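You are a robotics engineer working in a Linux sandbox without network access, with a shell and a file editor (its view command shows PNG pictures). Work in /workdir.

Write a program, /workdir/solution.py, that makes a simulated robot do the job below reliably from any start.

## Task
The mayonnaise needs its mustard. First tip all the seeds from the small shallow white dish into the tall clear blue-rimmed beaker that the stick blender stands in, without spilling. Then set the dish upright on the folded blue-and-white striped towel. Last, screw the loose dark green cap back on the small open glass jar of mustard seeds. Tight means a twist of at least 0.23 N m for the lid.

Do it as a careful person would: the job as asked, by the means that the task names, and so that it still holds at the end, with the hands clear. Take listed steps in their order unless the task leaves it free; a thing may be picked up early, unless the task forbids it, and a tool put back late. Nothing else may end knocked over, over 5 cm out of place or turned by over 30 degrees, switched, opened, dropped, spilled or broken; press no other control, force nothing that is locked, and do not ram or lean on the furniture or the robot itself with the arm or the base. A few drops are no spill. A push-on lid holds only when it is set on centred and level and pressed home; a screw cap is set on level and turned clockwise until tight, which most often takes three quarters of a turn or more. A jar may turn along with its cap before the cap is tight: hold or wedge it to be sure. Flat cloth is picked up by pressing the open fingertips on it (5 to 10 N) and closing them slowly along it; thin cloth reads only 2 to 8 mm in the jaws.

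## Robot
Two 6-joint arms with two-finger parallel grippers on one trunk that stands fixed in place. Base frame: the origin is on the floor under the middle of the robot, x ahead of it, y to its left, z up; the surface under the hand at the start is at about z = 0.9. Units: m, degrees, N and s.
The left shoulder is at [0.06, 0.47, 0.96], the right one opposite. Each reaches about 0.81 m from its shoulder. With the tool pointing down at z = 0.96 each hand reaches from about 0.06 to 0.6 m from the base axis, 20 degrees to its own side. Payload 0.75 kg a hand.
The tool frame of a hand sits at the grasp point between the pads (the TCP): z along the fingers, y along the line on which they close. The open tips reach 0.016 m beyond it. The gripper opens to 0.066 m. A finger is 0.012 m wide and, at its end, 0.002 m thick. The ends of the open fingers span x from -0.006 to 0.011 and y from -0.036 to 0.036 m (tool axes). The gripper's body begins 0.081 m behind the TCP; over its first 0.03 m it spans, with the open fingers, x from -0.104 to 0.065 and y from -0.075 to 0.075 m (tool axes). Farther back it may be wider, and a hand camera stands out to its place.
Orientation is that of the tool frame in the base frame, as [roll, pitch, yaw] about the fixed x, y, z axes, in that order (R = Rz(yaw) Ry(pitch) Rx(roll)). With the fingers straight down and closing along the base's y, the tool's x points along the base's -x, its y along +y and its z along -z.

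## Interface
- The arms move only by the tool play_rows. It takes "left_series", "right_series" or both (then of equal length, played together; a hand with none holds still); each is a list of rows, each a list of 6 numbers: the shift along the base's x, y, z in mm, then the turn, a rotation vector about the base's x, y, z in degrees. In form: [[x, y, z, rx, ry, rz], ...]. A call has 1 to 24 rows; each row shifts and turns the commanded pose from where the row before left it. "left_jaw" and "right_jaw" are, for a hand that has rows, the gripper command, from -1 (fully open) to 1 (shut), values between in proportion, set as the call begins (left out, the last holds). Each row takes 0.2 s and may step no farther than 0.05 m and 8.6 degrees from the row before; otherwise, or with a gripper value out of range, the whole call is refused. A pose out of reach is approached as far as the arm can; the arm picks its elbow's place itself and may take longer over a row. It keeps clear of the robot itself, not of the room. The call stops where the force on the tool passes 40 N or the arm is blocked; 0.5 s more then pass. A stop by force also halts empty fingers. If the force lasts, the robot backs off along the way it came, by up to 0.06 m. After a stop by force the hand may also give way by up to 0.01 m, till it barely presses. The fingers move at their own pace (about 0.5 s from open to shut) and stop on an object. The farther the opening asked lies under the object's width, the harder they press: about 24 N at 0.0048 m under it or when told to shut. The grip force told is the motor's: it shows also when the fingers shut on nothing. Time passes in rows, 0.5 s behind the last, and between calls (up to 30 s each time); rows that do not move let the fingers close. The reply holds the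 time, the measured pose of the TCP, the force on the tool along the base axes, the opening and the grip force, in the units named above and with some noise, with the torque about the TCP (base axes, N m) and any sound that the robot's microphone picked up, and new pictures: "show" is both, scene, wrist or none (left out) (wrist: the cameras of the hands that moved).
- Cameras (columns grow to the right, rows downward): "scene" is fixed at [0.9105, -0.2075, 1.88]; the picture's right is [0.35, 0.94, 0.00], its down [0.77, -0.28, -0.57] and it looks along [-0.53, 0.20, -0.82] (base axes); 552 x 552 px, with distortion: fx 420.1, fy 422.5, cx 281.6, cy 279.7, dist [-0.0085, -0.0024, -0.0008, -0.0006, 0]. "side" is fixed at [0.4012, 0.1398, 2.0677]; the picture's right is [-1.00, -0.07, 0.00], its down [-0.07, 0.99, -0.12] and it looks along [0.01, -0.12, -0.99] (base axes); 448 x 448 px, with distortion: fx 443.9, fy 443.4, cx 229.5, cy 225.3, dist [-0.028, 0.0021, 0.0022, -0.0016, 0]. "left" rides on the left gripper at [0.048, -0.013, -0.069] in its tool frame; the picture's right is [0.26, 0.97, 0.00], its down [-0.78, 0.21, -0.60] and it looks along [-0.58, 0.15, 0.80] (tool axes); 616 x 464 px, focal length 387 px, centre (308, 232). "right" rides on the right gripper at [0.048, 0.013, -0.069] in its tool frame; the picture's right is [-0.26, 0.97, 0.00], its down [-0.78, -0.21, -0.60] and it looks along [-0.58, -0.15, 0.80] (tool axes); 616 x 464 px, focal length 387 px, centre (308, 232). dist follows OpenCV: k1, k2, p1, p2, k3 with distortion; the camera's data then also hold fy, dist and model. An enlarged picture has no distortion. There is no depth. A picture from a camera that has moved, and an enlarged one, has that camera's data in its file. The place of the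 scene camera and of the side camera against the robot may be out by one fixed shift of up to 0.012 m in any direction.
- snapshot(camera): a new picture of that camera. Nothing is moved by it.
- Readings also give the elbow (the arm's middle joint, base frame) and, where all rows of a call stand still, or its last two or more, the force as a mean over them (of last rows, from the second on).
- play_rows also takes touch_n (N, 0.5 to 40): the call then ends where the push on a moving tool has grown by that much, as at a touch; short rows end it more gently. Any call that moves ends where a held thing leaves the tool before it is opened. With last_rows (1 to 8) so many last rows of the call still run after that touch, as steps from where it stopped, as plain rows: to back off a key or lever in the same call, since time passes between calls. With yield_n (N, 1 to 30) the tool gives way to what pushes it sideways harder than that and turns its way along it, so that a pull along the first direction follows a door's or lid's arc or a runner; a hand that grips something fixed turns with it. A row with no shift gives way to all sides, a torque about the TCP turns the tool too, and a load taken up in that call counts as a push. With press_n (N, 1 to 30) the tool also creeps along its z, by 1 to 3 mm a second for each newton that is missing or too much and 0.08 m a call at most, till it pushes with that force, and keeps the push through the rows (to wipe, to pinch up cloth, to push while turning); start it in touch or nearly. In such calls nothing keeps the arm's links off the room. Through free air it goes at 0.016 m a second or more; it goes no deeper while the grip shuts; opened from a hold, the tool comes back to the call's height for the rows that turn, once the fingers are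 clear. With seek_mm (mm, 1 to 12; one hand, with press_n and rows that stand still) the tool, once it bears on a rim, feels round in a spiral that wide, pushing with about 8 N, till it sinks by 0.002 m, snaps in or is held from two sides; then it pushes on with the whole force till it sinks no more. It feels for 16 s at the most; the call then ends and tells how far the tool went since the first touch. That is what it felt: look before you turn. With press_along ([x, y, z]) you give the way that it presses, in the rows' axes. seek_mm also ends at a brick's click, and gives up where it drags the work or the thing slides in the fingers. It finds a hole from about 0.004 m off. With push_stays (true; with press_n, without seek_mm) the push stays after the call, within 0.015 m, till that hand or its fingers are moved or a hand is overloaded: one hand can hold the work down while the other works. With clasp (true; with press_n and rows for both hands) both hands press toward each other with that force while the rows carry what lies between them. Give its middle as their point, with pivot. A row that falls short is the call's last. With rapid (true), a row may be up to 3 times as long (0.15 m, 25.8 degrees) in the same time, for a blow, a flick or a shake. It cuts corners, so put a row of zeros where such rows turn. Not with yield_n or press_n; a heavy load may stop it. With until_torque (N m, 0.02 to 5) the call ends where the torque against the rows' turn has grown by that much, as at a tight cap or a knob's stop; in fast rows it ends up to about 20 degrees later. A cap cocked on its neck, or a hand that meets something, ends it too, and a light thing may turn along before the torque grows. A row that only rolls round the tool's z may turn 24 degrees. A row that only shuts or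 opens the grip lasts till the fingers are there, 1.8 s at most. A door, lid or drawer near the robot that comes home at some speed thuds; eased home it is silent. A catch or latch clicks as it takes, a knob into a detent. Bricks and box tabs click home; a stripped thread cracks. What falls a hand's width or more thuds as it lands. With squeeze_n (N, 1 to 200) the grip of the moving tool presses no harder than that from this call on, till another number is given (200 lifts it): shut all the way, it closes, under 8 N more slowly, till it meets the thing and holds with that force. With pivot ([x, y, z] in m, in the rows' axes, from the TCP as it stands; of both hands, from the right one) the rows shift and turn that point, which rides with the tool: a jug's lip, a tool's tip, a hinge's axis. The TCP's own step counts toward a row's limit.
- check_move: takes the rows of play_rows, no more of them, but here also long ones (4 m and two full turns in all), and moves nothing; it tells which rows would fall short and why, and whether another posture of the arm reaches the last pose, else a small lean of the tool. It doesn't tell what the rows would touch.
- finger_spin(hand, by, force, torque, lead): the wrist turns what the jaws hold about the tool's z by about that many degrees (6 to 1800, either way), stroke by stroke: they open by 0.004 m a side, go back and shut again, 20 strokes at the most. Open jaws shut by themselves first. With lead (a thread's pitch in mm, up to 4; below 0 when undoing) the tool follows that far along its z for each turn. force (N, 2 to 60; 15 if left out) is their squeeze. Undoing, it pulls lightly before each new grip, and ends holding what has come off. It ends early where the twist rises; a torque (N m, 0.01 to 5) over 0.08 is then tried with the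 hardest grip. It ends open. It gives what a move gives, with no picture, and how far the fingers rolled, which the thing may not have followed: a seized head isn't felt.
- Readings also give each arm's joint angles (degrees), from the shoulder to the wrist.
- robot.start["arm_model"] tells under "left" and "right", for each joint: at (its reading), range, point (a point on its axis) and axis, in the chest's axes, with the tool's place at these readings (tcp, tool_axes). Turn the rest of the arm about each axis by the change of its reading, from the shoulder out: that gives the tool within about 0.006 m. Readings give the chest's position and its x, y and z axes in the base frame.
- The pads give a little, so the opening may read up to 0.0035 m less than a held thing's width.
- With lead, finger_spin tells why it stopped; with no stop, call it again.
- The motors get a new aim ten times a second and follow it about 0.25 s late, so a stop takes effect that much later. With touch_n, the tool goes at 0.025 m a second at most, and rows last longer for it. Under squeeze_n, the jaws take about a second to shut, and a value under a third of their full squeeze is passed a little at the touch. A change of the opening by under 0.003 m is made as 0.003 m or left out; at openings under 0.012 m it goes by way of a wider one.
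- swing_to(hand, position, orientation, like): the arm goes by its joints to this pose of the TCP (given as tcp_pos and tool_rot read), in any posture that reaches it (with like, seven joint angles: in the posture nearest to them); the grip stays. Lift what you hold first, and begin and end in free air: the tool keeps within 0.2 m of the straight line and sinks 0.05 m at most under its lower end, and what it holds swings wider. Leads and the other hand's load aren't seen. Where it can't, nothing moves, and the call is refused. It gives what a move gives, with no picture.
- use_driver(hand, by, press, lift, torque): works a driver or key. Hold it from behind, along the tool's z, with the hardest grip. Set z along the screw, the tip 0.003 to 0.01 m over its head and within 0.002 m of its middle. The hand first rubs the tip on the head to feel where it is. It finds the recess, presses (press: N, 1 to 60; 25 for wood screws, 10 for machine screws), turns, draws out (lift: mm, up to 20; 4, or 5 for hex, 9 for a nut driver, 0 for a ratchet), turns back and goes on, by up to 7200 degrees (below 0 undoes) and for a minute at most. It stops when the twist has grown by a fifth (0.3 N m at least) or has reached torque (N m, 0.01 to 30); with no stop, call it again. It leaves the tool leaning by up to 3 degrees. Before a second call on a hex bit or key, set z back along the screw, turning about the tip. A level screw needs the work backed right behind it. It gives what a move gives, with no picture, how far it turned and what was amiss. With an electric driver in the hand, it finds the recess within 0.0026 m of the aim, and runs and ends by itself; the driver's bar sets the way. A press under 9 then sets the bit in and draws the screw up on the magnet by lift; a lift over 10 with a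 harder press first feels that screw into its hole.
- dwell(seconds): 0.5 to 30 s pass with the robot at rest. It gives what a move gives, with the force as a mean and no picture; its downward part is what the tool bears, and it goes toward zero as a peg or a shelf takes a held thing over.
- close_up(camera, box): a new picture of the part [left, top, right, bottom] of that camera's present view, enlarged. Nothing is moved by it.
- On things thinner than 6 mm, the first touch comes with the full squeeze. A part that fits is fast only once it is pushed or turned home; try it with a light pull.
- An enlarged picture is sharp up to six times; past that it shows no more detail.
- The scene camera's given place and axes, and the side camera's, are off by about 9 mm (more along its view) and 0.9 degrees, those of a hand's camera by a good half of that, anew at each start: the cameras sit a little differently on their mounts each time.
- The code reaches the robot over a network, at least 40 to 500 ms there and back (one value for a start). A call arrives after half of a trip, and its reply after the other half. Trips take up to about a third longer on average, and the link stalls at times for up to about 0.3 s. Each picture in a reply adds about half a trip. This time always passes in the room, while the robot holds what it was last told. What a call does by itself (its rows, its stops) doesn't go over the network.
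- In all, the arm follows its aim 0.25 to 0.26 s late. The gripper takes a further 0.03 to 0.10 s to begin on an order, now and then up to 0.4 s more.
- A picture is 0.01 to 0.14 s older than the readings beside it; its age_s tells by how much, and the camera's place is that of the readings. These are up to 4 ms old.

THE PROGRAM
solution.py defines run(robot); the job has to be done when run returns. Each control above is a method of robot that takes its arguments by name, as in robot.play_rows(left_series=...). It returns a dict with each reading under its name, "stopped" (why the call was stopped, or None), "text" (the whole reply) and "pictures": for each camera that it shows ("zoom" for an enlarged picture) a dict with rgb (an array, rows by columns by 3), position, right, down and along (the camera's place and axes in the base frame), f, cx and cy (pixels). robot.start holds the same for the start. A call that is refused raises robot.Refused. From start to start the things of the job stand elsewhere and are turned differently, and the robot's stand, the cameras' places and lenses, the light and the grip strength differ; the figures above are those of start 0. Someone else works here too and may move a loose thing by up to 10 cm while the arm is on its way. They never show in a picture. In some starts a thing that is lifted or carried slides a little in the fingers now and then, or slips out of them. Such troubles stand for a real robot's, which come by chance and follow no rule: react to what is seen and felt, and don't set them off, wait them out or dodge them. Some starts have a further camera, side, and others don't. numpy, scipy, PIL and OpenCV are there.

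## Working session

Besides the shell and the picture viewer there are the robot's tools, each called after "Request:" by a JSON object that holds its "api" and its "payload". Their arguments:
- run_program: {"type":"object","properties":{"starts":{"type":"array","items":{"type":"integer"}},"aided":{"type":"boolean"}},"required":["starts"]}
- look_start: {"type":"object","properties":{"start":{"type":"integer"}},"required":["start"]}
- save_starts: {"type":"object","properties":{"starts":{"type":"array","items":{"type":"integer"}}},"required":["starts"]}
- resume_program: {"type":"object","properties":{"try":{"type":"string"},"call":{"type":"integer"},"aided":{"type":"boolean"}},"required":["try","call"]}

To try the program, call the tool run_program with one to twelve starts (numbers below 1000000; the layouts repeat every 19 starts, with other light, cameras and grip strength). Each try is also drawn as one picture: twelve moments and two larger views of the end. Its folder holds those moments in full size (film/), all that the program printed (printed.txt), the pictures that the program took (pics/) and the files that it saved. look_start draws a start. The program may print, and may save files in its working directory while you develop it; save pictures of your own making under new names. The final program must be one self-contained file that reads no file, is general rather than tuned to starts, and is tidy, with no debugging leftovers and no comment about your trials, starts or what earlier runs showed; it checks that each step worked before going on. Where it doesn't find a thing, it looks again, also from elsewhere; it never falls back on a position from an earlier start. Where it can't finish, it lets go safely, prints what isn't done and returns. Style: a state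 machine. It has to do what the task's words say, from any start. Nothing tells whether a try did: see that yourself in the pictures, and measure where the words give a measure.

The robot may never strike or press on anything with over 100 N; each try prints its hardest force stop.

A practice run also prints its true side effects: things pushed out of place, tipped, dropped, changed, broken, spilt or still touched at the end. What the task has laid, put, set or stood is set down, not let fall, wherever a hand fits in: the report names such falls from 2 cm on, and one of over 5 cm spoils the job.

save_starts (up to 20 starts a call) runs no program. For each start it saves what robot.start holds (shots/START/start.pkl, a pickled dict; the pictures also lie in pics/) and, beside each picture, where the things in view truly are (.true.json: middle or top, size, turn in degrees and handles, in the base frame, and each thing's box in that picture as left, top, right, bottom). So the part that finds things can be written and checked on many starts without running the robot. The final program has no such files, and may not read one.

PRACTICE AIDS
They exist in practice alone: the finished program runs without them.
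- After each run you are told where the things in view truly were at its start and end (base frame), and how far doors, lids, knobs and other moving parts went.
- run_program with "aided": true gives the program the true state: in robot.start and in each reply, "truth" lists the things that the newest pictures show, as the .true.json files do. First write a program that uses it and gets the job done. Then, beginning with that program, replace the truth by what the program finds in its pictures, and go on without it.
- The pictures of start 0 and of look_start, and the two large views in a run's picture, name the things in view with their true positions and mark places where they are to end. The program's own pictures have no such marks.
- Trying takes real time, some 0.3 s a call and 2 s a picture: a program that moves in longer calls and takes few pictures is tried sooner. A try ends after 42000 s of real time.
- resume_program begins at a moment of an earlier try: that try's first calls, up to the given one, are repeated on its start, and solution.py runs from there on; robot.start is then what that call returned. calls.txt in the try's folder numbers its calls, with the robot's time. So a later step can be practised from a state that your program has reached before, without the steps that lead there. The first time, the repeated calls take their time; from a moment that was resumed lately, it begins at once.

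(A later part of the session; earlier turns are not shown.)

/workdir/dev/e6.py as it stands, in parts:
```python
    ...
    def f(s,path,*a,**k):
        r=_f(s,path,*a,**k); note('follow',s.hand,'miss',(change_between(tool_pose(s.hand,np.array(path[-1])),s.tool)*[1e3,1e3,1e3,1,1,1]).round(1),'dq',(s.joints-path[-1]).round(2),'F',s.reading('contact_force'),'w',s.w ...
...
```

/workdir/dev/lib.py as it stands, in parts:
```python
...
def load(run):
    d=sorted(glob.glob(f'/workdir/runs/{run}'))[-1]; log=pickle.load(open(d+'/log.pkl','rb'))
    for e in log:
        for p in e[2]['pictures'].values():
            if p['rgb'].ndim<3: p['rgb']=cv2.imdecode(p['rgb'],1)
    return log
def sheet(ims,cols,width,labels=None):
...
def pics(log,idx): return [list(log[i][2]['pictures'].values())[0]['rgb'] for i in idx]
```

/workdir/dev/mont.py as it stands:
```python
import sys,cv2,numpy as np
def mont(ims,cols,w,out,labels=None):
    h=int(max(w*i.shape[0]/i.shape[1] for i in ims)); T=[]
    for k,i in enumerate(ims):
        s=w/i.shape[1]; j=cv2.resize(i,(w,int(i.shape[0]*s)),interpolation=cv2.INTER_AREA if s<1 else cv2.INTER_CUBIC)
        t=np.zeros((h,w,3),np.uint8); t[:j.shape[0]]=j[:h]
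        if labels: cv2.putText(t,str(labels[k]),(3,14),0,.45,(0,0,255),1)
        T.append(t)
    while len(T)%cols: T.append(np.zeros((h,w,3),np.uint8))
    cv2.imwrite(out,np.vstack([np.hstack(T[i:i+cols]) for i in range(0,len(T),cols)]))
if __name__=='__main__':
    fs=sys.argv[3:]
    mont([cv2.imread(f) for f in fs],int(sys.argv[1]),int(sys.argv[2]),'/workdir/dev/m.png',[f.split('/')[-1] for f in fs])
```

Request:
{"api": "run_program", "payload": {"starts": [0,1,2,3], "aided": true}}

```text
start 0: the program ran to its end; ended at 240 s after 148 calls; force stops 0; side effects: none; picture: runs/008_start0/film.png
truly, at the start (base frame, m): dish of mustard seeds middle [0.485, 0.097, 0.915], turned 118.0 degrees; blending beaker middle [0.643, 0.228, 0.977], turned -90.0 degrees; folded tea towel middle [0.444, -0.195, 0.908], turned 80.0 degrees; mustard seed jar middle [0.314, 0.012, 0.95], turned 101.0 degrees; lid middle [0.42, 0.2, 0.909], turned -90.0 degrees; double base unit drawer middle [0.478, -0.337, 0.778], slid to 0.0 (shut 0.0, open 0.475); top drawer middle [0.479, 0.315, 0.78], slid to 0.0 (shut 0.0, open 0.475)
truly, at the end (base frame, m): dish of mustard seeds middle [0.507, 0.107, 0.915], turned 154.0 degrees; blending beaker middle [0.643, 0.228, 0.977], turned -90.0 degrees; folded tea towel middle [0.444, -0.195, 0.908], turned 80.0 degrees; mustard seed jar middle [0.314, 0.012, 0.95], turned 101.0 degrees; lid middle [0.42, 0.2, 0.909], turned -90.0 degrees; blender shaft middle [0.67, 0.237, 1.0], turned -70.0 degrees; stick blender middle [0.719, 0.254, 1.171], turned -70.0 degrees; milk jug middle [0.652, -0.143, 0.95], turned -70.0 degrees; blender turbo key middle [0.695, 0.246, 1.203], slid to -0.0 (shut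 0.0, open 0.002); blender on key middle [0.701, 0.248, 1.227], slid to -0.0 (shut 0.0, open 0.002); top drawer middle [0.479, 0.315, 0.78], slid to 0.0 (shut 0.0, open 0.475); flowered cup middle [0.778, 0.141, 0.943], turned -70.0 degrees; speed dial middle [0.732, 0.259, 1.269], turned to 0.0 degrees (shut 0.0, open 160.0); double base unit drawer middle [0.478, -0.337, 0.778], slid to 0.0 (shut 0.0, open 0.475); blender cord middle [0.809, 0.331, 0.957]
truly, parts that move: double base unit drawer slides from 0 (shut) to 475 (open) mm: 0 at the start, 0 to 0 on the way, 0 at the end; top drawer slides from 0 (shut) to 475 (open) mm: 0 at the start, 0 to 0 on the way, 0 at the end; blender turbo key slides from 0 (shut) to 2 (open) mm: -0 at the start, -0 to -0 on the way, -0 at the end; blender on key slides from 0 (shut) to 2 (open) mm: -0 at the start, -0 to -0 on the way, -0 at the end; speed dial turns from 0 (shut) to 160 (open) degrees: 0 at the start, 0 to 0 on the way, 0 at the end

start 1: the program ran to its end; ended at 296 s after 159 calls; force stops 0; side effects: none; picture: runs/008_start1/film.png
truly, at the start (base frame, m): dish of mustard seeds middle [0.455, 0.104, 0.915], turned 178.0 degrees; blending beaker middle [0.643, 0.228, 0.977], turned -90.0 degrees; folded tea towel middle [0.482, -0.12, 0.908], turned -8.0 degrees; mustard seed jar middle [0.288, 0.015, 0.95], turned -153.0 degrees; lid middle [0.42, 0.2, 0.909], turned -90.0 degrees
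truly, at the end (base frame, m): dish of mustard seeds middle [0.464, 0.128, 0.915], turned -146.0 degrees; blending beaker middle [0.643, 0.228, 0.977], turned -90.0 degrees; folded tea towel middle [0.482, -0.12, 0.908], turned -8.0 degrees; mustard seed jar middle [0.288, 0.015, 0.95], turned -153.0 degrees; lid middle [0.42, 0.2, 0.909], turned -90.0 degrees; blender shaft middle [0.67, 0.237, 1.0], turned -70.0 degrees; milk jug middle [0.652, -0.143, 0.95], turned -70.0 degrees; stick blender middle [0.719, 0.254, 1.171], turned -70.0 degrees; blender turbo key middle [0.695, 0.246, 1.203], slid to -0.0 (shut 0.0, open 0.002); blender on key middle [0.701, 0.248, 1.227], slid to -0.0 (shut 0.0, open 0.002); flowered cup middle [0.778, 0.141, 0.943], turned -70.0 degrees; speed dial middle [0.732, 0.259, 1.269], turned to 0.0 degrees (shut 0.0, open 160.0); blender cord middle [0.809, 0.331, 0.957]
truly, parts that move: double base unit drawer slides from 0 (shut) to 475 (open) mm: 0 at the start, 0 to 0 on the way, 0 at the end; blender turbo key slides from 0 (shut) to 2 (open) mm: -0 at the start, -0 to -0 on the way, -0 at the end; blender on key slides from 0 (shut) to 2 (open) mm: -0 at the start, -0 to -0 on the way, -0 at the end; speed dial turns from 0 (shut) to 160 (open) degrees: 0 at the start, 0 to 0 on the way, 0 at the end

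start 2: the program ran to its end; ended at 273 s after 163 calls; force stops 0; side effects: none; picture: runs/008_start2/film.png
truly, at the start (base frame, m): dish of mustard seeds middle [0.464, 0.113, 0.915], turned -144.0 degrees; blending beaker middle [0.643, 0.278, 0.977], turned -90.0 degrees; folded tea towel middle [0.41, -0.136, 0.908], turned -145.0 degrees; mustard seed jar middle [0.338, 0.052, 0.95], turned 164.0 degrees; lid middle [0.42, 0.25, 0.909], turned -90.0 degrees; top drawer middle [0.479, 0.365, 0.78], slid to 0.0 (shut 0.0, open 0.475); blender turbo key middle [0.695, 0.296, 1.203], slid to -0.0 (shut 0.0, open 0.002); blender shaft middle [0.67, 0.287, 1.0], turned -70.0 degrees; blender on key middle [0.701, 0.298, 1.227], slid to -0.0 (shut 0.0, open 0.002); pestle middle [0.63, -0.62, 0.919], turned -10.0 degrees; stick blender middle [0.719, 0.304, 1.171], turned -70.0 degrees
truly, at the end (base frame, m): dish of mustard seeds middle [0.483, 0.118, 0.915], turned -120.0 degrees; blending beaker middle [0.643, 0.278, 0.977], turned -90.0 degrees; folded tea towel middle [0.41, -0.136, 0.908], turned -145.0 degrees; mustard seed jar middle [0.338, 0.051, 0.95], turned 164.0 degrees; lid middle [0.42, 0.25, 0.909], turned -90.0 degrees; milk jug middle [0.652, -0.093, 0.95], turned -70.0 degrees; blender shaft middle [0.67, 0.287, 1.0], turned -70.0 degrees; stick blender middle [0.719, 0.304, 1.171], turned -70.0 degrees; blender turbo key middle [0.695, 0.296, 1.203], slid to -0.0 (shut 0.0, open 0.002); flowered cup middle [0.778, 0.191, 0.943], turned -70.0 degrees; blender on key middle [0.701, 0.298, 1.227], slid to -0.0 (shut 0.0, open 0.002); top drawer middle [0.479, 0.365, 0.78], slid to 0.0 (shut 0.0, open 0.475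); speed dial middle [0.732, 0.309, 1.269], turned to 0.0 degrees (shut 0.0, open 160.0); oil bottle middle [0.81, -0.12, 1.036], turned -70.0 degrees; pestle middle [0.63, -0.62, 0.919], turned -10.0 degrees; lid middle [0.81, -0.12, 1.167], turned -70.0 degrees
truly, parts that move: top drawer slides from 0 (shut) to 475 (open) mm: 0 at the start, 0 to 0 on the way, 0 at the end; blender turbo key slides from 0 (shut) to 2 (open) mm: -0 at the start, -0 to -0 on the way, -0 at the end; blender on key slides from 0 (shut) to 2 (open) mm: -0 at the start, -0 to -0 on the way, -0 at the end; speed dial turns from 0 (shut) to 160 (open) degrees: 0 at the start, 0 to 0 on the way, 0 at the end; second drawer slides from 0 (shut) to 475 (open) mm: 0 at the start, 0 to 0 on the way, 0 at the end

start 3: the program ran to its end; ended at 124 s after 79 calls; force stops 1, the hardest at 43 N; side effects: none; picture: runs/008_start3/film.png
truly, at the start (base frame, m): dish of mustard seeds middle [0.478, 0.094, 0.915], turned -9.0 degrees; blending beaker middle [0.643, 0.278, 0.977], turned -90.0 degrees; folded tea towel middle [0.337, -0.087, 0.908], turned 43.0 degrees; mustard seed jar middle [0.334, 0.106, 0.95], turned 172.0 degrees; lid middle [0.42, 0.25, 0.909], turned -90.0 degrees; top drawer middle [0.479, 0.365, 0.78], slid to 0.0 (shut 0.0, open 0.475); blender turbo key middle [0.695, 0.296, 1.203], slid to -0.0 (shut 0.0, open 0.002); blender shaft middle [0.67, 0.287, 1.0], turned -70.0 degrees; blender on key middle [0.701, 0.298, 1.227], slid to -0.0 (shut 0.0, open 0.002); stick blender middle [0.719, 0.304, 1.171], turned -70.0 degrees; pestle middle [0.63, -0.62, 0.919], turned -10.0 degrees
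truly, at the end (base frame, m): dish of mustard seeds middle [0.494, 0.091, 0.915], turned 24.0 degrees; blending beaker middle [0.643, 0.278, 0.977], turned -90.0 degrees; folded tea towel middle [0.337, -0.087, 0.908], turned 43.0 degrees; mustard seed jar middle [0.338, 0.102, 0.951], turned 173.0 degrees; lid middle [0.42, 0.25, 0.909], turned -90.0 degrees; blender shaft middle [0.67, 0.287, 1.0], turned -70.0 degrees; milk jug middle [0.652, -0.093, 0.95], turned -70.0 degrees; flowered cup middle [0.778, 0.191, 0.943], turned -70.0 degrees; top drawer middle [0.479, 0.365, 0.78], slid to 0.0 (shut 0.0, open 0.475); stick blender middle [0.719, 0.304, 1.171], turned -70.0 degrees; blender turbo key middle [0.695, 0.296, 1.203], slid to -0.0 (shut 0.0, open 0.002); blender on key middle [0.701, 0.298, 1.227], slid to -0.0 (shut 0.0, open 0.002); blender cord middle [0.809, 0.381, 0.957]; oil bottle middle [0.81, -0.12, 1.036], turned -70.0 degrees; speed dial middle [0.732, 0.309, 1.269], turned to 0.0 degrees (shut 0.0, open 160.0); second drawer middle [0.479, 0.365, 0.636], slid to 0.0 (shut 0.0, open 0.475)
truly, parts that move: top drawer slides from 0 (shut) to 475 (open) mm: 0 at the start, 0 to 0 on the way, 0 at the end; blender turbo key slides from 0 (shut) to 2 (open) mm: -0 at the start, -0 to -0 on the way, -0 at the end; blender on key slides from 0 (shut) to 2 (open) mm: -0 at the start, -0 to -0 on the way, -0 at the end; speed dial turns from 0 (shut) to 160 (open) degrees: 0 at the start, 0 to 0 on the way, 0 at the end; second drawer slides from 0 (shut) to 475 (open) mm: 0 at the start, 0 to 0 on the way, 0 at the end
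```

```bash
cd /workdir && for s in 0 1 2 3; do echo == $s; grep -v -e dip -e mount runs/008_start$s/notes.txt | sed 's/  */ /g; s/clock //; s/00 / /g; s/None//' | cut -c1-150 | awk '/released/{n++} n<1 || /inhand|lifted|STOP|before|SOUND|Trouble|in exp/'; done
cat > dev/t27.py <<'E'
exec(open('/workdir/dev/lib.py').read())
ims=[];lab=[]
for s in range(4):
    log=load(f'008_start{s}'); idx=[i for i,e in enumerate(log) if 'after' in e[3]]; idx=(idx+idx[-1:]*3)[:3]; ims+=pics(log,idx); lab+=[f's{s} {i}' for i in idx]
    M=np.array([e[3]['mv'] for e in log if 'mv' in e[3]])
    if not len(M): continue
    for j in range(6):
        mv,tk,a,b=M[:,:,j].T; rev=np.abs(tk)>1; sg=np.sign(mv)
        print(s,j,'rev over %.2f+-%.2f later %.2f+-%.2f | same %.2f+-%.2f later %.2f+-%.2f'%tuple(f(((x-mv)*sg)[m]) for m in (rev,~rev) for x in (a,b) for f in (np.mean,np.std)))
sheet([ims[3*(k%4)+k//4][:300,200:] for k in range(12)],4,380,[lab[3*(k%4)+k//4] for k in range(12)])
E
python dev/t27.py
```

```text
== 0
[3] see jar 0.819 1.0 True [ 2.589 3.9935 -1.0026] [ 0.5 -0.1 -0. -1.6 -0.7 -0.5]
[5] see dish 0.994 1.0 True [ 2.4723 2.8871 -0.2532] [ 0.4 -0.1 -0. -1.4 -0.8 -0.6]
[5] yaw -70.0 [-49. 22. 93. 40. 44. 82.]
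[9] see dish 0.998 0.955 True [ 2.8496 -0.3376 -0.0837] [ 0.5 -0.1 0.1 -1.7 -1.2 1.8]
[18] before 31.9 w 24.0 F 0.0 [0.485, 0.097, 0.915] 118.0 0
[19] sq2 34.0 w 4.1 F 9.3 [0.492, 0.099, 0.916] 128.0 1
[20] sq5 34.8 w 4.1 F 9.5 [0.492, 0.099, 0.916] 128.0 1
[21] sq10 35.6 w 4.1 F 9.6 [0.492, 0.1, 0.916] 128.0 1
[22] sq2 36.4 w 4.1 F 9.7 [0.492, 0.1, 0.916] 128.0 1
[24] lifted 38.2 w 4.1 F 9.5 [0.491, 0.101, 0.931] 129.0 2
[24] inhand 0.973 0.533 [-2.1 5.4 0.4 -2.6 0.5 1. ]
[47] before 73.9 w 24.3 F 0.0 [0.492, 0.099, 0.915] 129.0 0
[54] lifted 83.6 w 3.8 F 24.0 [0.5, 0.103, 0.936] 143.0 1
[54] inhand 0.978 0.542 [-2. 6.2 0.9 -3.7 1. 0.4]
[67] before 103.3 w 24.0 F 0.0 [0.5, 0.103, 0.915] 143.0 0
[74] lifted 112.5 w 8.4 F 23.3 [0.505, 0.107, 0.939] 154.0 4
[74] inhand 0.936 0.604 [-0.8 5.1 6.9 -2.3 -1.8 1.5]
== 1
[3] see jar 0.791 1.0 True [1.2688 2.0866 0.2275] [ 0.5 -0.1 0. -1.7 -0.9 -0.5]
[5] see dish 0.988 1.0 True [0.509 0.0054 0.1996] [ 0.4 -0.1 0. -1.5 -0.9 -0.5]
[5] yaw -20.0 [-58. 38. 66. 36. 89. 42.]
[8] see dish 0.983 1.0 True [3.8519 0.5343 0.8522] [ 0.3 -0. -0. -1.1 -1.3 -2.3]
[21] before 41.3 w 24.2 F 0.2 [0.455, 0.104, 0.915] 178.0 0
[22] sq1 43.9 w 7.8 F 3.3 [0.457, 0.112, 0.917] -169.0 6
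[23] sq1 45.2 w 7.8 F 3.0 [0.457, 0.112, 0.918] -169.0 6
[24] sq1 46.4 w 7.8 F 2.7 [0.457, 0.112, 0.918] -169.0 6
[25] sq3 47.7 w 7.8 F 3.2 [0.457, 0.112, 0.918] -169.0 6
[26] sq6 49.0 w 6.8 F 24.5 [0.457, 0.112, 0.92] -168.0 9
[27] sq12 50.2 w 6.8 F 23.5 [0.457, 0.112, 0.92] -168.0 9
[28] sq2 51.5 w 6.8 F 23.8 [0.457, 0.112, 0.921] -168.0 9
[31] lifted 55.6 w 6.8 F 23.7 [0.459, 0.114, 0.942] -168.0 9
[31] inhand 0.972 0.620 [ 1.4 10.2 7.2 3. -5.2 -2.6]
[49] before 88.4 w 23.9 F 0.0 [0.459, 0.113, 0.915] -168.0 0
[60] lifted 105.6 w 3.1 F 32.7 [0.459, 0.123, 0.936] -157.0 2
[60] inhand 0.949 0.533 [-2.1 7.5 0.6 2.6 1.6 -0.2]
[77] before 136.5 w 23.9 F 0.0 [0.462, 0.122, 0.915] -157.0 0
[88] lifted 153.4 w 6.5 F 32.9 [0.462, 0.128, 0.937] -146.0 4
[88] inhand 0.937 0.610 [ 0.5 5.5 4.8 -0.3 -2. -0.2]
== 2
[3] see jar 0.819 1.0 True [ 1.1007 -2.7859 -1.2311] [ 1.1 -0.1 -0. -3.7 -0.5 -1.2]
[5] see dish 0.992 1.0 True [ 0.1612 -2.8422 -1.1578] [ 1.1 -0.1 -0. -3.8 -0.3 -1.2]
[5] yaw -80.0 [-47. 16. 103. 39. 35. 91.]
[10] see dish 0.975 1.0 True [ 1.1754 -2.7323 -0.9029] [ 1.1 -0.1 0. -3.8 -0.5 -2.1]
[15] before 27.6 w 24.5 F 0.0 [0.464, 0.113, 0.915] -144.0 0
[16] o0.0156 29.2 w 14.3 F 0.1 [0.464, 0.113, 0.915] -144.0 0
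[17] o0.0125 30.6 w 11.6 F 0.3 [0.465, 0.114, 0.915] -143.0 0
[18] o0.0094 32.3 w 8.8 F 0.5 [0.471, 0.115, 0.916] -136.0 3
[19] o0.0063 33.3 w 7.5 F 16.9 [0.471, 0.115, 0.917] -136.0 4
[20] o0.0032 34.3 w 7.5 F 17.0 [0.471, 0.115, 0.917] -136.0 4
[21] o0 35.2 w 7.1 F 16.8 [0.471, 0.116, 0.917] -136.0 4
[22] sq7 36.7 w 5.4 F 6.2 [0.47, 0.115, 0.919] -140.0 9
[23] sq2 37.7 w 4.4 F 28.9 [0.471, 0.114, 0.918] -139.0 7
[26] lifted 41.4 w 3.4 F 29.2 [0.471, 0.114, 0.934] -137.0 1
[26] inhand 0.912 0.511 [-3.6 5.9 2.6 1.6 1.4 0.4]
[43] before 68.4 w 24.5 F 0.2 [0.471, 0.114, 0.915] -138.0 0
[54] lifted 82.8 w 3.4 F 28.9 [0.479, 0.116, 0.934] -126.0 0
[54] inhand 0.920 0.522 [-0.6 7.5 -2.6 0.2 0. -0.2]
[76] before 118.2 w 24.1 F 0.2 [0.48, 0.116, 0.915] -126.0 0
[87] lifted 133.2 w 4.1 F 25.0 [0.487, 0.118, 0.931] -117.0 2
[87] inhand 0.905 0.562 [ 5.9 9.9 -5.8 -5.5 -1.2 0.6]
== 3
[2] see jar 0.869 1.0 True [ 2.3419 2.2492 -0.9704] [ 1. -0.2 -0. -3.3 -1.1 -1. ]
[6] see dish 0.982 1.0 True [ 2.4089 1.1098 -0.9257] [ 0.9 -0.1 -0. -3.1 -1.1 -1. ]
[6] yaw -100.0 [-40. 19. 98. 12. 25. 136.]
[10] see dish 0.923 0.960 True [ 4.9369 -0.5755 -1.0789] [ 0.9 -0.2 0. -3.1 -1.6 -1.4]
[17] before 30.2 w 24.5 F 0.1 [0.478, 0.094, 0.915] -9.0 0
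[18] o0.0172 31.3 w 17.5 F 0.0 [0.478, 0.094, 0.915] -9.0 0
[19] o0.0141 32.2 w 14.4 F 0.0 [0.478, 0.094, 0.915] -9.0 0
[20] o0.011 33.6 w 11.5 F 0.1 [0.478, 0.094, 0.915] -9.0 0
[21] o0.0079 34.9 w 7.0 F 0.2 [0.48, 0.095, 0.915] -7.0 0
[22] o0.0048 36.5 w 4.8 F 1.8 [0.487, 0.092, 0.915] 6.0 0
[23] o0.0017 38.1 w 4.1 F 10.4 [0.486, 0.091, 0.916] 6.0 2
[24] o0 39.1 w 3.6 F 33.4 [0.485, 0.09, 0.917] 5.0 2
[27] lifted 42.6 w 3.6 F 32.8 [0.486, 0.093, 0.935] 6.0 2
[27] inhand 0.967 0.567 [-0.3 9.1 -0.7 1.5 -0. 1. ]
[52] before 82.2 w 24.2 F 0.0 [0.485, 0.095, 0.915] 7.0 0
[62] lifted 96.2 w 1.9 F 32.8 [0.494, 0.092, 0.927] 24.0 5
[62] inhand 0.992 0.539 [ 1.2 8.3 -9.7 -4.5 1.3 -0.2]
[79] STOPPED play_rows stopped in row 6 (left hand): the force on the tool passed its limit at 43 N (the readings are from after the stop); the comman
 File "solution.py", line 1081, in exp
 L.move(shifted(T(),.03*UP)); L.move(T(),.01); hview(); st('before')
 raise Trouble(f"the {self.hand} arm was stopped: {stopped}")
<run_path>.Trouble: the left arm was stopped: stopped in row 6 (left hand): the force on the tool passed its limit at 43 N (the readings are from afte
0 0 rev over 0.02+-0.11 later 0.03+-0.11 | same -0.03+-0.09 later -0.01+-0.09
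0 1 rev over -0.24+-0.11 later -0.22+-0.11 | same -0.06+-0.13 later -0.03+-0.13
0 2 rev over 0.15+-0.25 later 0.22+-0.24 | same -0.04+-0.15 later 0.04+-0.17
0 3 rev over 0.01+-0.18 later 0.00+-0.19 | same 0.06+-0.26 later 0.07+-0.27
0 4 rev over 0.23+-0.23 later 0.26+-0.21 | same 0.03+-0.26 later 0.03+-0.27
0 5 rev over 0.08+-0.24 later 0.09+-0.26 | same -0.01+-0.24 later 0.00+-0.25
1 0 rev over 0.01+-0.09 later 0.02+-0.10 | same -0.03+-0.10 later -0.01+-0.10
1 1 rev over -0.25+-0.12 later -0.23+-0.12 | same -0.10+-0.13 later -0.06+-0.13
1 2 rev over 0.16+-0.20 later 0.25+-0.21 | same 0.00+-0.12 later 0.08+-0.14
1 3 rev over 0.02+-0.23 later 0.03+-0.21 | same 0.06+-0.25 later 0.06+-0.26
1 4 rev over 0.24+-0.21 later 0.26+-0.22 | same -0.03+-0.22 later -0.01+-0.23
1 5 rev over 0.18+-0.35 later 0.17+-0.34 | same -0.01+-0.21 later -0.01+-0.23
2 0 rev over -0.03+-0.10 later -0.01+-0.10 | same -0.02+-0.07 later -0.00+-0.06
2 1 rev over -0.26+-0.13 later -0.22+-0.12 | same -0.15+-0.13 later -0.13+-0.14
2 2 rev over 0.17+-0.22 later 0.23+-0.24 | same -0.05+-0.17 later 0.02+-0.16
2 3 rev over 0.13+-0.20 later 0.13+-0.19 | same -0.02+-0.17 later 0.01+-0.15
2 4 rev over 0.09+-0.24 later 0.13+-0.25 | same -0.02+-0.17 later 0.01+-0.18
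2 5 rev over 0.10+-0.30 later 0.10+-0.32 | same 0.04+-0.25 later 0.06+-0.24
```

View /workdir/dev/m.png

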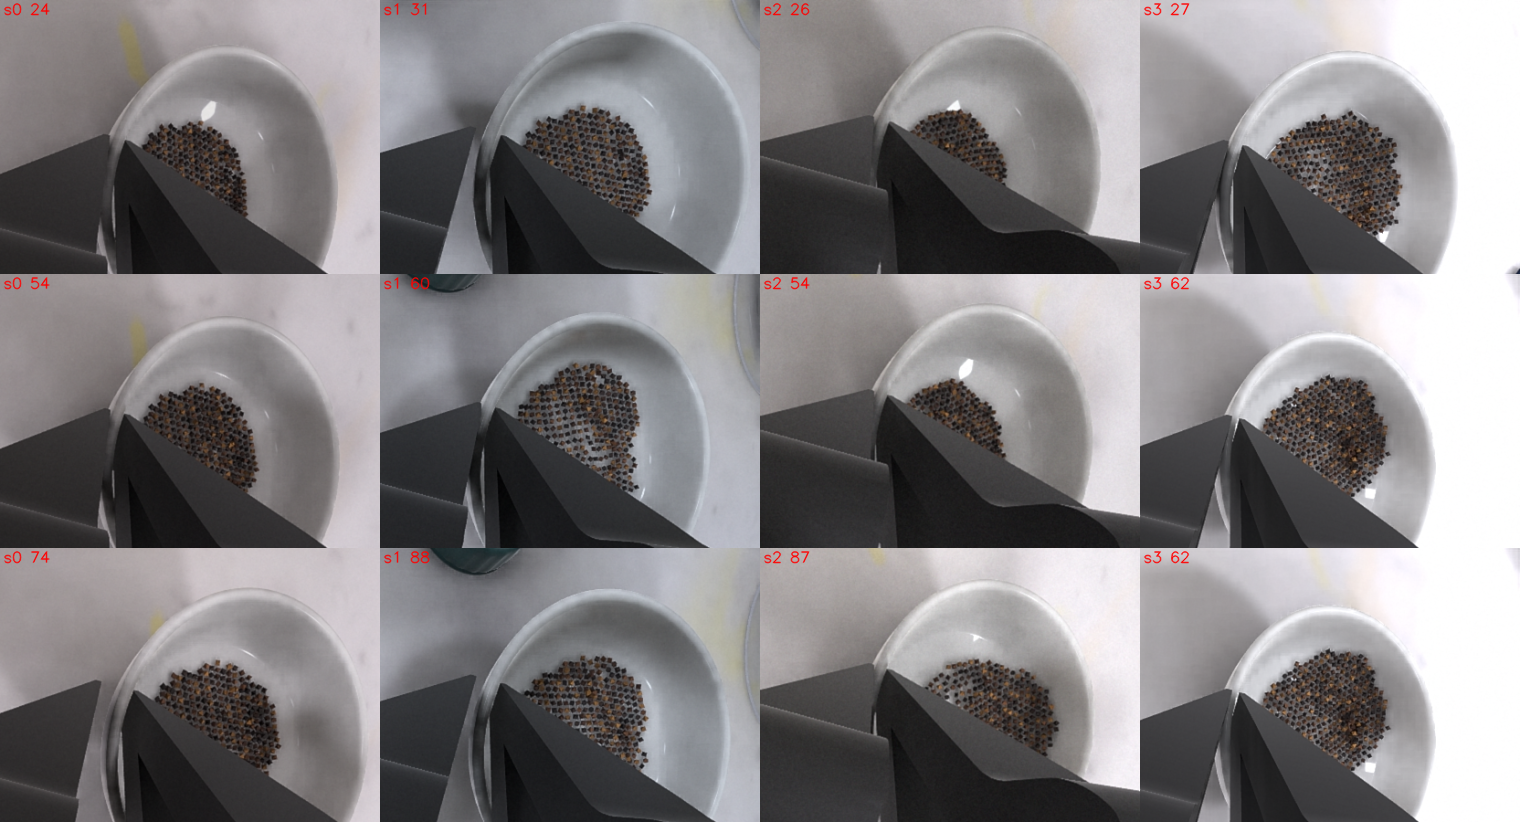

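```bash
cd /workdir && for s in 0 1 2; do echo == $s; grep -E '\] (sq|o0|rele)' runs/008_start$s/notes.txt | awk '{printf "%s t%.1f w%.1f F%.0f tilt%s | ", $2,$4,$6,$8,$NF} /released/{print ""}'; done; grep STOPPED runs/008_start3/notes.txt
cat > dev/t28.py <<'E'
exec(open('/workdir/dev/lib.py').read())
log=load('008_start0')
for i in (19,22): print([l for l in log[i][2]['text'].split('\n') if not l.startswith(('left_','right_','chest'))])
log=load('008_start3')
for i in list(range(44,53))+list(range(73,80)):
    if log[i][0]=='play_rows': r=log[i][2]; print(i,r['left_tcp_pos'],r['left_contact_force'])
E
python dev/t28.py
```

```text
== 0
sq2 t34.0 w4.1 F9 tilt1 | sq5 t34.8 w4.1 F10 tilt1 | sq10 t35.6 w4.1 F10 tilt1 | sq200 t36.4 w4.1 F10 tilt1 | released t47.9 w24.0 F0 tilt0 | 
sq2 t76.7 w4.3 F4 tilt2 | sq5 t77.5 w4.3 F3 tilt2 | sq10 t78.9 w4.1 F9 tilt2 | sq200 t80.2 w3.8 F24 tilt2 | released t90.2 w23.8 F0 tilt0 | 
sq2 t105.2 w8.4 F21 tilt3 | sq5 t106.5 w8.9 F6 tilt3 | sq10 t107.8 w8.6 F9 tilt3 | sq200 t109.2 w8.4 F24 tilt3 | released t121.9 w24.3 F0 tilt0 | 
== 1
sq1 t43.9 w7.8 F3 tilt6 | sq1 t45.2 w7.8 F3 tilt6 | sq1 t46.4 w7.8 F3 tilt6 | sq3 t47.7 w7.8 F3 tilt6 | sq6 t49.0 w6.8 F24 tilt9 | sq12 t50.2 w6.8 F24 tilt9 | sq200 t51.5 w6.8 F24 tilt9 | released t68.4 w23.7 F0 tilt0 | 
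sq1 t91.2 w3.4 F22 tilt5 | sq1 t92.5 w3.9 F4 tilt2 | sq1 t93.8 w3.9 F4 tilt2 | sq3 t95.0 w3.9 F4 tilt2 | sq6 t96.3 w3.9 F3 tilt2 | sq12 t97.6 w3.6 F12 tilt2 | sq200 t99.4 w3.4 F32 tilt2 | released t112.7 w24.2 F0 tilt0 | 
sq1 t139.2 w6.5 F32 tilt3 | sq1 t140.5 w7.3 F4 tilt3 | sq1 t141.8 w7.3 F4 tilt5 | sq3 t143.1 w7.3 F4 tilt5 | sq6 t144.3 w7.3 F4 tilt6 | sq12 t145.6 w7.0 F12 tilt6 | sq200 t147.4 w6.5 F33 tilt6 | released t160.6 w24.4 F0 tilt0 | 
== 2
o0.0156 t29.2 w14.3 F0 tilt0 | o0.0125 t30.6 w11.6 F0 tilt0 | o0.0094 t32.3 w8.8 F0 tilt3 | o0.0063 t33.3 w7.5 F17 tilt4 | o0.0032 t34.3 w7.5 F17 tilt4 | o0 t35.2 w7.1 F17 tilt4 | sq7 t36.7 w5.4 F6 tilt9 | sq200 t37.7 w4.4 F29 tilt7 | released t47.6 w24.5 F0 tilt0 | 
o0.0156 t70.0 w14.6 F0 tilt0 | o0.0125 t71.6 w13.6 F0 tilt0 | o0.0094 t72.7 w8.8 F0 tilt0 | o0.0063 t74.2 w6.5 F0 tilt0 | o0.0032 t75.2 w3.7 F20 tilt2 | o0 t76.2 w4.1 F3 tilt0 | sq7 t77.6 w4.1 F5 tilt0 | sq200 t79.1 w3.4 F29 tilt1 | released t90.7 w24.5 F0 tilt0 | 
o0.0156 t119.7 w14.3 F0 tilt0 | o0.0125 t121.2 w13.6 F0 tilt0 | o0.0094 t122.2 w9.2 F1 tilt0 | o0.0063 t123.9 w6.5 F0 tilt6 | o0.0032 t125.4 w5.1 F4 tilt6 | o0 t126.4 w5.1 F3 tilt6 | sq7 t127.8 w4.8 F5 tilt5 | sq200 t129.3 w3.7 F28 tilt4 | released t146.2 w23.5 F0 tilt14 | 
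[79] STOPPED play_rows stopped in row 6 (left hand): the force on the tool passed its limit at 43 N (the readings are from after the stop); the commanded pose is now the measured one
['clock: 34.0', "left joints allow a turn about the tool's z of: [90.0, -250.0]"]
['clock: 36.4', "left joints allow a turn about the tool's z of: [90.0, -250.0]"]
44 [0.4873, 0.1352, 0.9583] [10.9, -7.3, -2.3]
45 [0.4878, 0.1333, 0.9592] [9.5, -9.3, 0.3]
46 [0.4888, 0.1359, 0.9595] [9.5, -8.3, -2.0]
47 [0.4881, 0.1348, 0.9589] [11.9, -13.3, -1.4]
48 [0.4871, 0.1321, 0.9395] [3.5, -0.7, 8.1]
49 [0.4888, 0.135, 0.9288] [1.5, -1.5, 6.6]
50 [0.4879, 0.1354, 0.9292] [-5.1, 5.8, -5.4]
51 [0.4884, 0.1338, 0.9307] [8.7, -7.1, -1.6]
73 [0.482, 0.1356, 0.9929] [-10.4, 14.3, -3.0]
74 [0.4818, 0.1349, 0.9881] [-8.7, 11.1, -1.9]
75 [0.4815, 0.1348, 0.9879] [-12.2, 10.9, -3.6]
77 [0.4821, 0.1343, 0.9887] [-3.0, 4.2, 2.1]
78 [0.4949, 0.1317, 0.9873] [2.2, 0.6, 29.2]
79 [0.4929, 0.1319, 0.9856] [-0.5, 1.8, 0.2]
```

```bash
cd /workdir && awk '/^\[(5[2-9]|6[0-9]|7[0-2])\]/' runs/008_start3/notes.txt | sed 's/  */ /g' | cut -c1-120; echo; awk '/^\[(7[6-9]|8[0-9]|9[0-9])\]/' runs/008_start2/notes.txt | sed 's/  */ /g'| cut -c1-120
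cat > dev/t28.py <<'E'
exec(open('/workdir/dev/lib.py').read())
a=load('008_start3'); b=load('008_start2')
sheet([i[:300,200:] for i in pics(a,[52,57,59,62])+pics(b,[76,80,84,87])],4,380)
E
python dev/t28.py
```

```text
[52] before clock 82.200 w 24.200 F 0.0 [0.485, 0.095, 0.915] 7.000 0
[53] o0.0172 clock 83.500 w 17.300 F 0.1 [0.485, 0.095, 0.915] 7.000 0
[54] o0.0141 clock 84.900 w 14.200 F 0.1 [0.485, 0.095, 0.915] 7.000 0
[55] o0.011 clock 85.800 w 11.300 F 0.1 [0.485, 0.095, 0.915] 7.000 0
[56] o0.0079 clock 87.100 w 8.200 F 0.0 [0.485, 0.095, 0.915] 7.000 0
[57] o0.0048 clock 89.800 w 5.000 F 0.3 [0.49, 0.092, 0.915] 16.000 0
[58] o0.0017 clock 91.400 w 3.600 F 10.1 [0.492, 0.092, 0.916] 20.000 2
[59] o0 clock 92.500 w 3.400 F 32.7 [0.492, 0.092, 0.916] 19.000 2
[62] lifted clock 96.200 w 1.900 F 32.8 [0.494, 0.092, 0.927] 24.000 5
[62] inhand 0.992 0.539 [ 1.2 8.3 -9.7 -4.5 1.3 -0.2]
[70] released clock 108.800 w 23.500 F 0.1 [0.494, 0.097, 0.925] 26.000 31

[76] before clock 118.200 w 24.100 F 0.2 [0.48, 0.116, 0.915] -126.000 0
[77] o0.0156 clock 119.700 w 14.300 F 0.0 [0.48, 0.116, 0.915] -126.000 0
[78] o0.0125 clock 121.200 w 13.600 F 0.0 [0.48, 0.117, 0.915] -125.000 0
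[79] o0.0094 clock 122.200 w 9.200 F 0.8 [0.485, 0.118, 0.915] -119.000 0
[80] o0.0063 clock 123.900 w 6.500 F 0.2 [0.486, 0.117, 0.917] -119.000 6
[81] o0.0032 clock 125.400 w 5.100 F 3.8 [0.488, 0.118, 0.917] -117.000 6
[82] o0 clock 126.400 w 5.100 F 3.2 [0.488, 0.118, 0.917] -117.000 6
[83] sq7 clock 127.800 w 4.800 F 4.7 [0.488, 0.118, 0.917] -117.000 5
[84] sq200 clock 129.300 w 3.700 F 28.2 [0.488, 0.118, 0.917] -117.000 4
[87] lifted clock 133.200 w 4.100 F 25.0 [0.487, 0.118, 0.931] -117.000 2
[87] inhand 0.905 0.562 [ 5.9 9.9 -5.8 -5.5 -1.2 0.6]
[95] released clock 146.200 w 23.500 F 0.3 [0.486, 0.12, 0.92] -117.000 14
```

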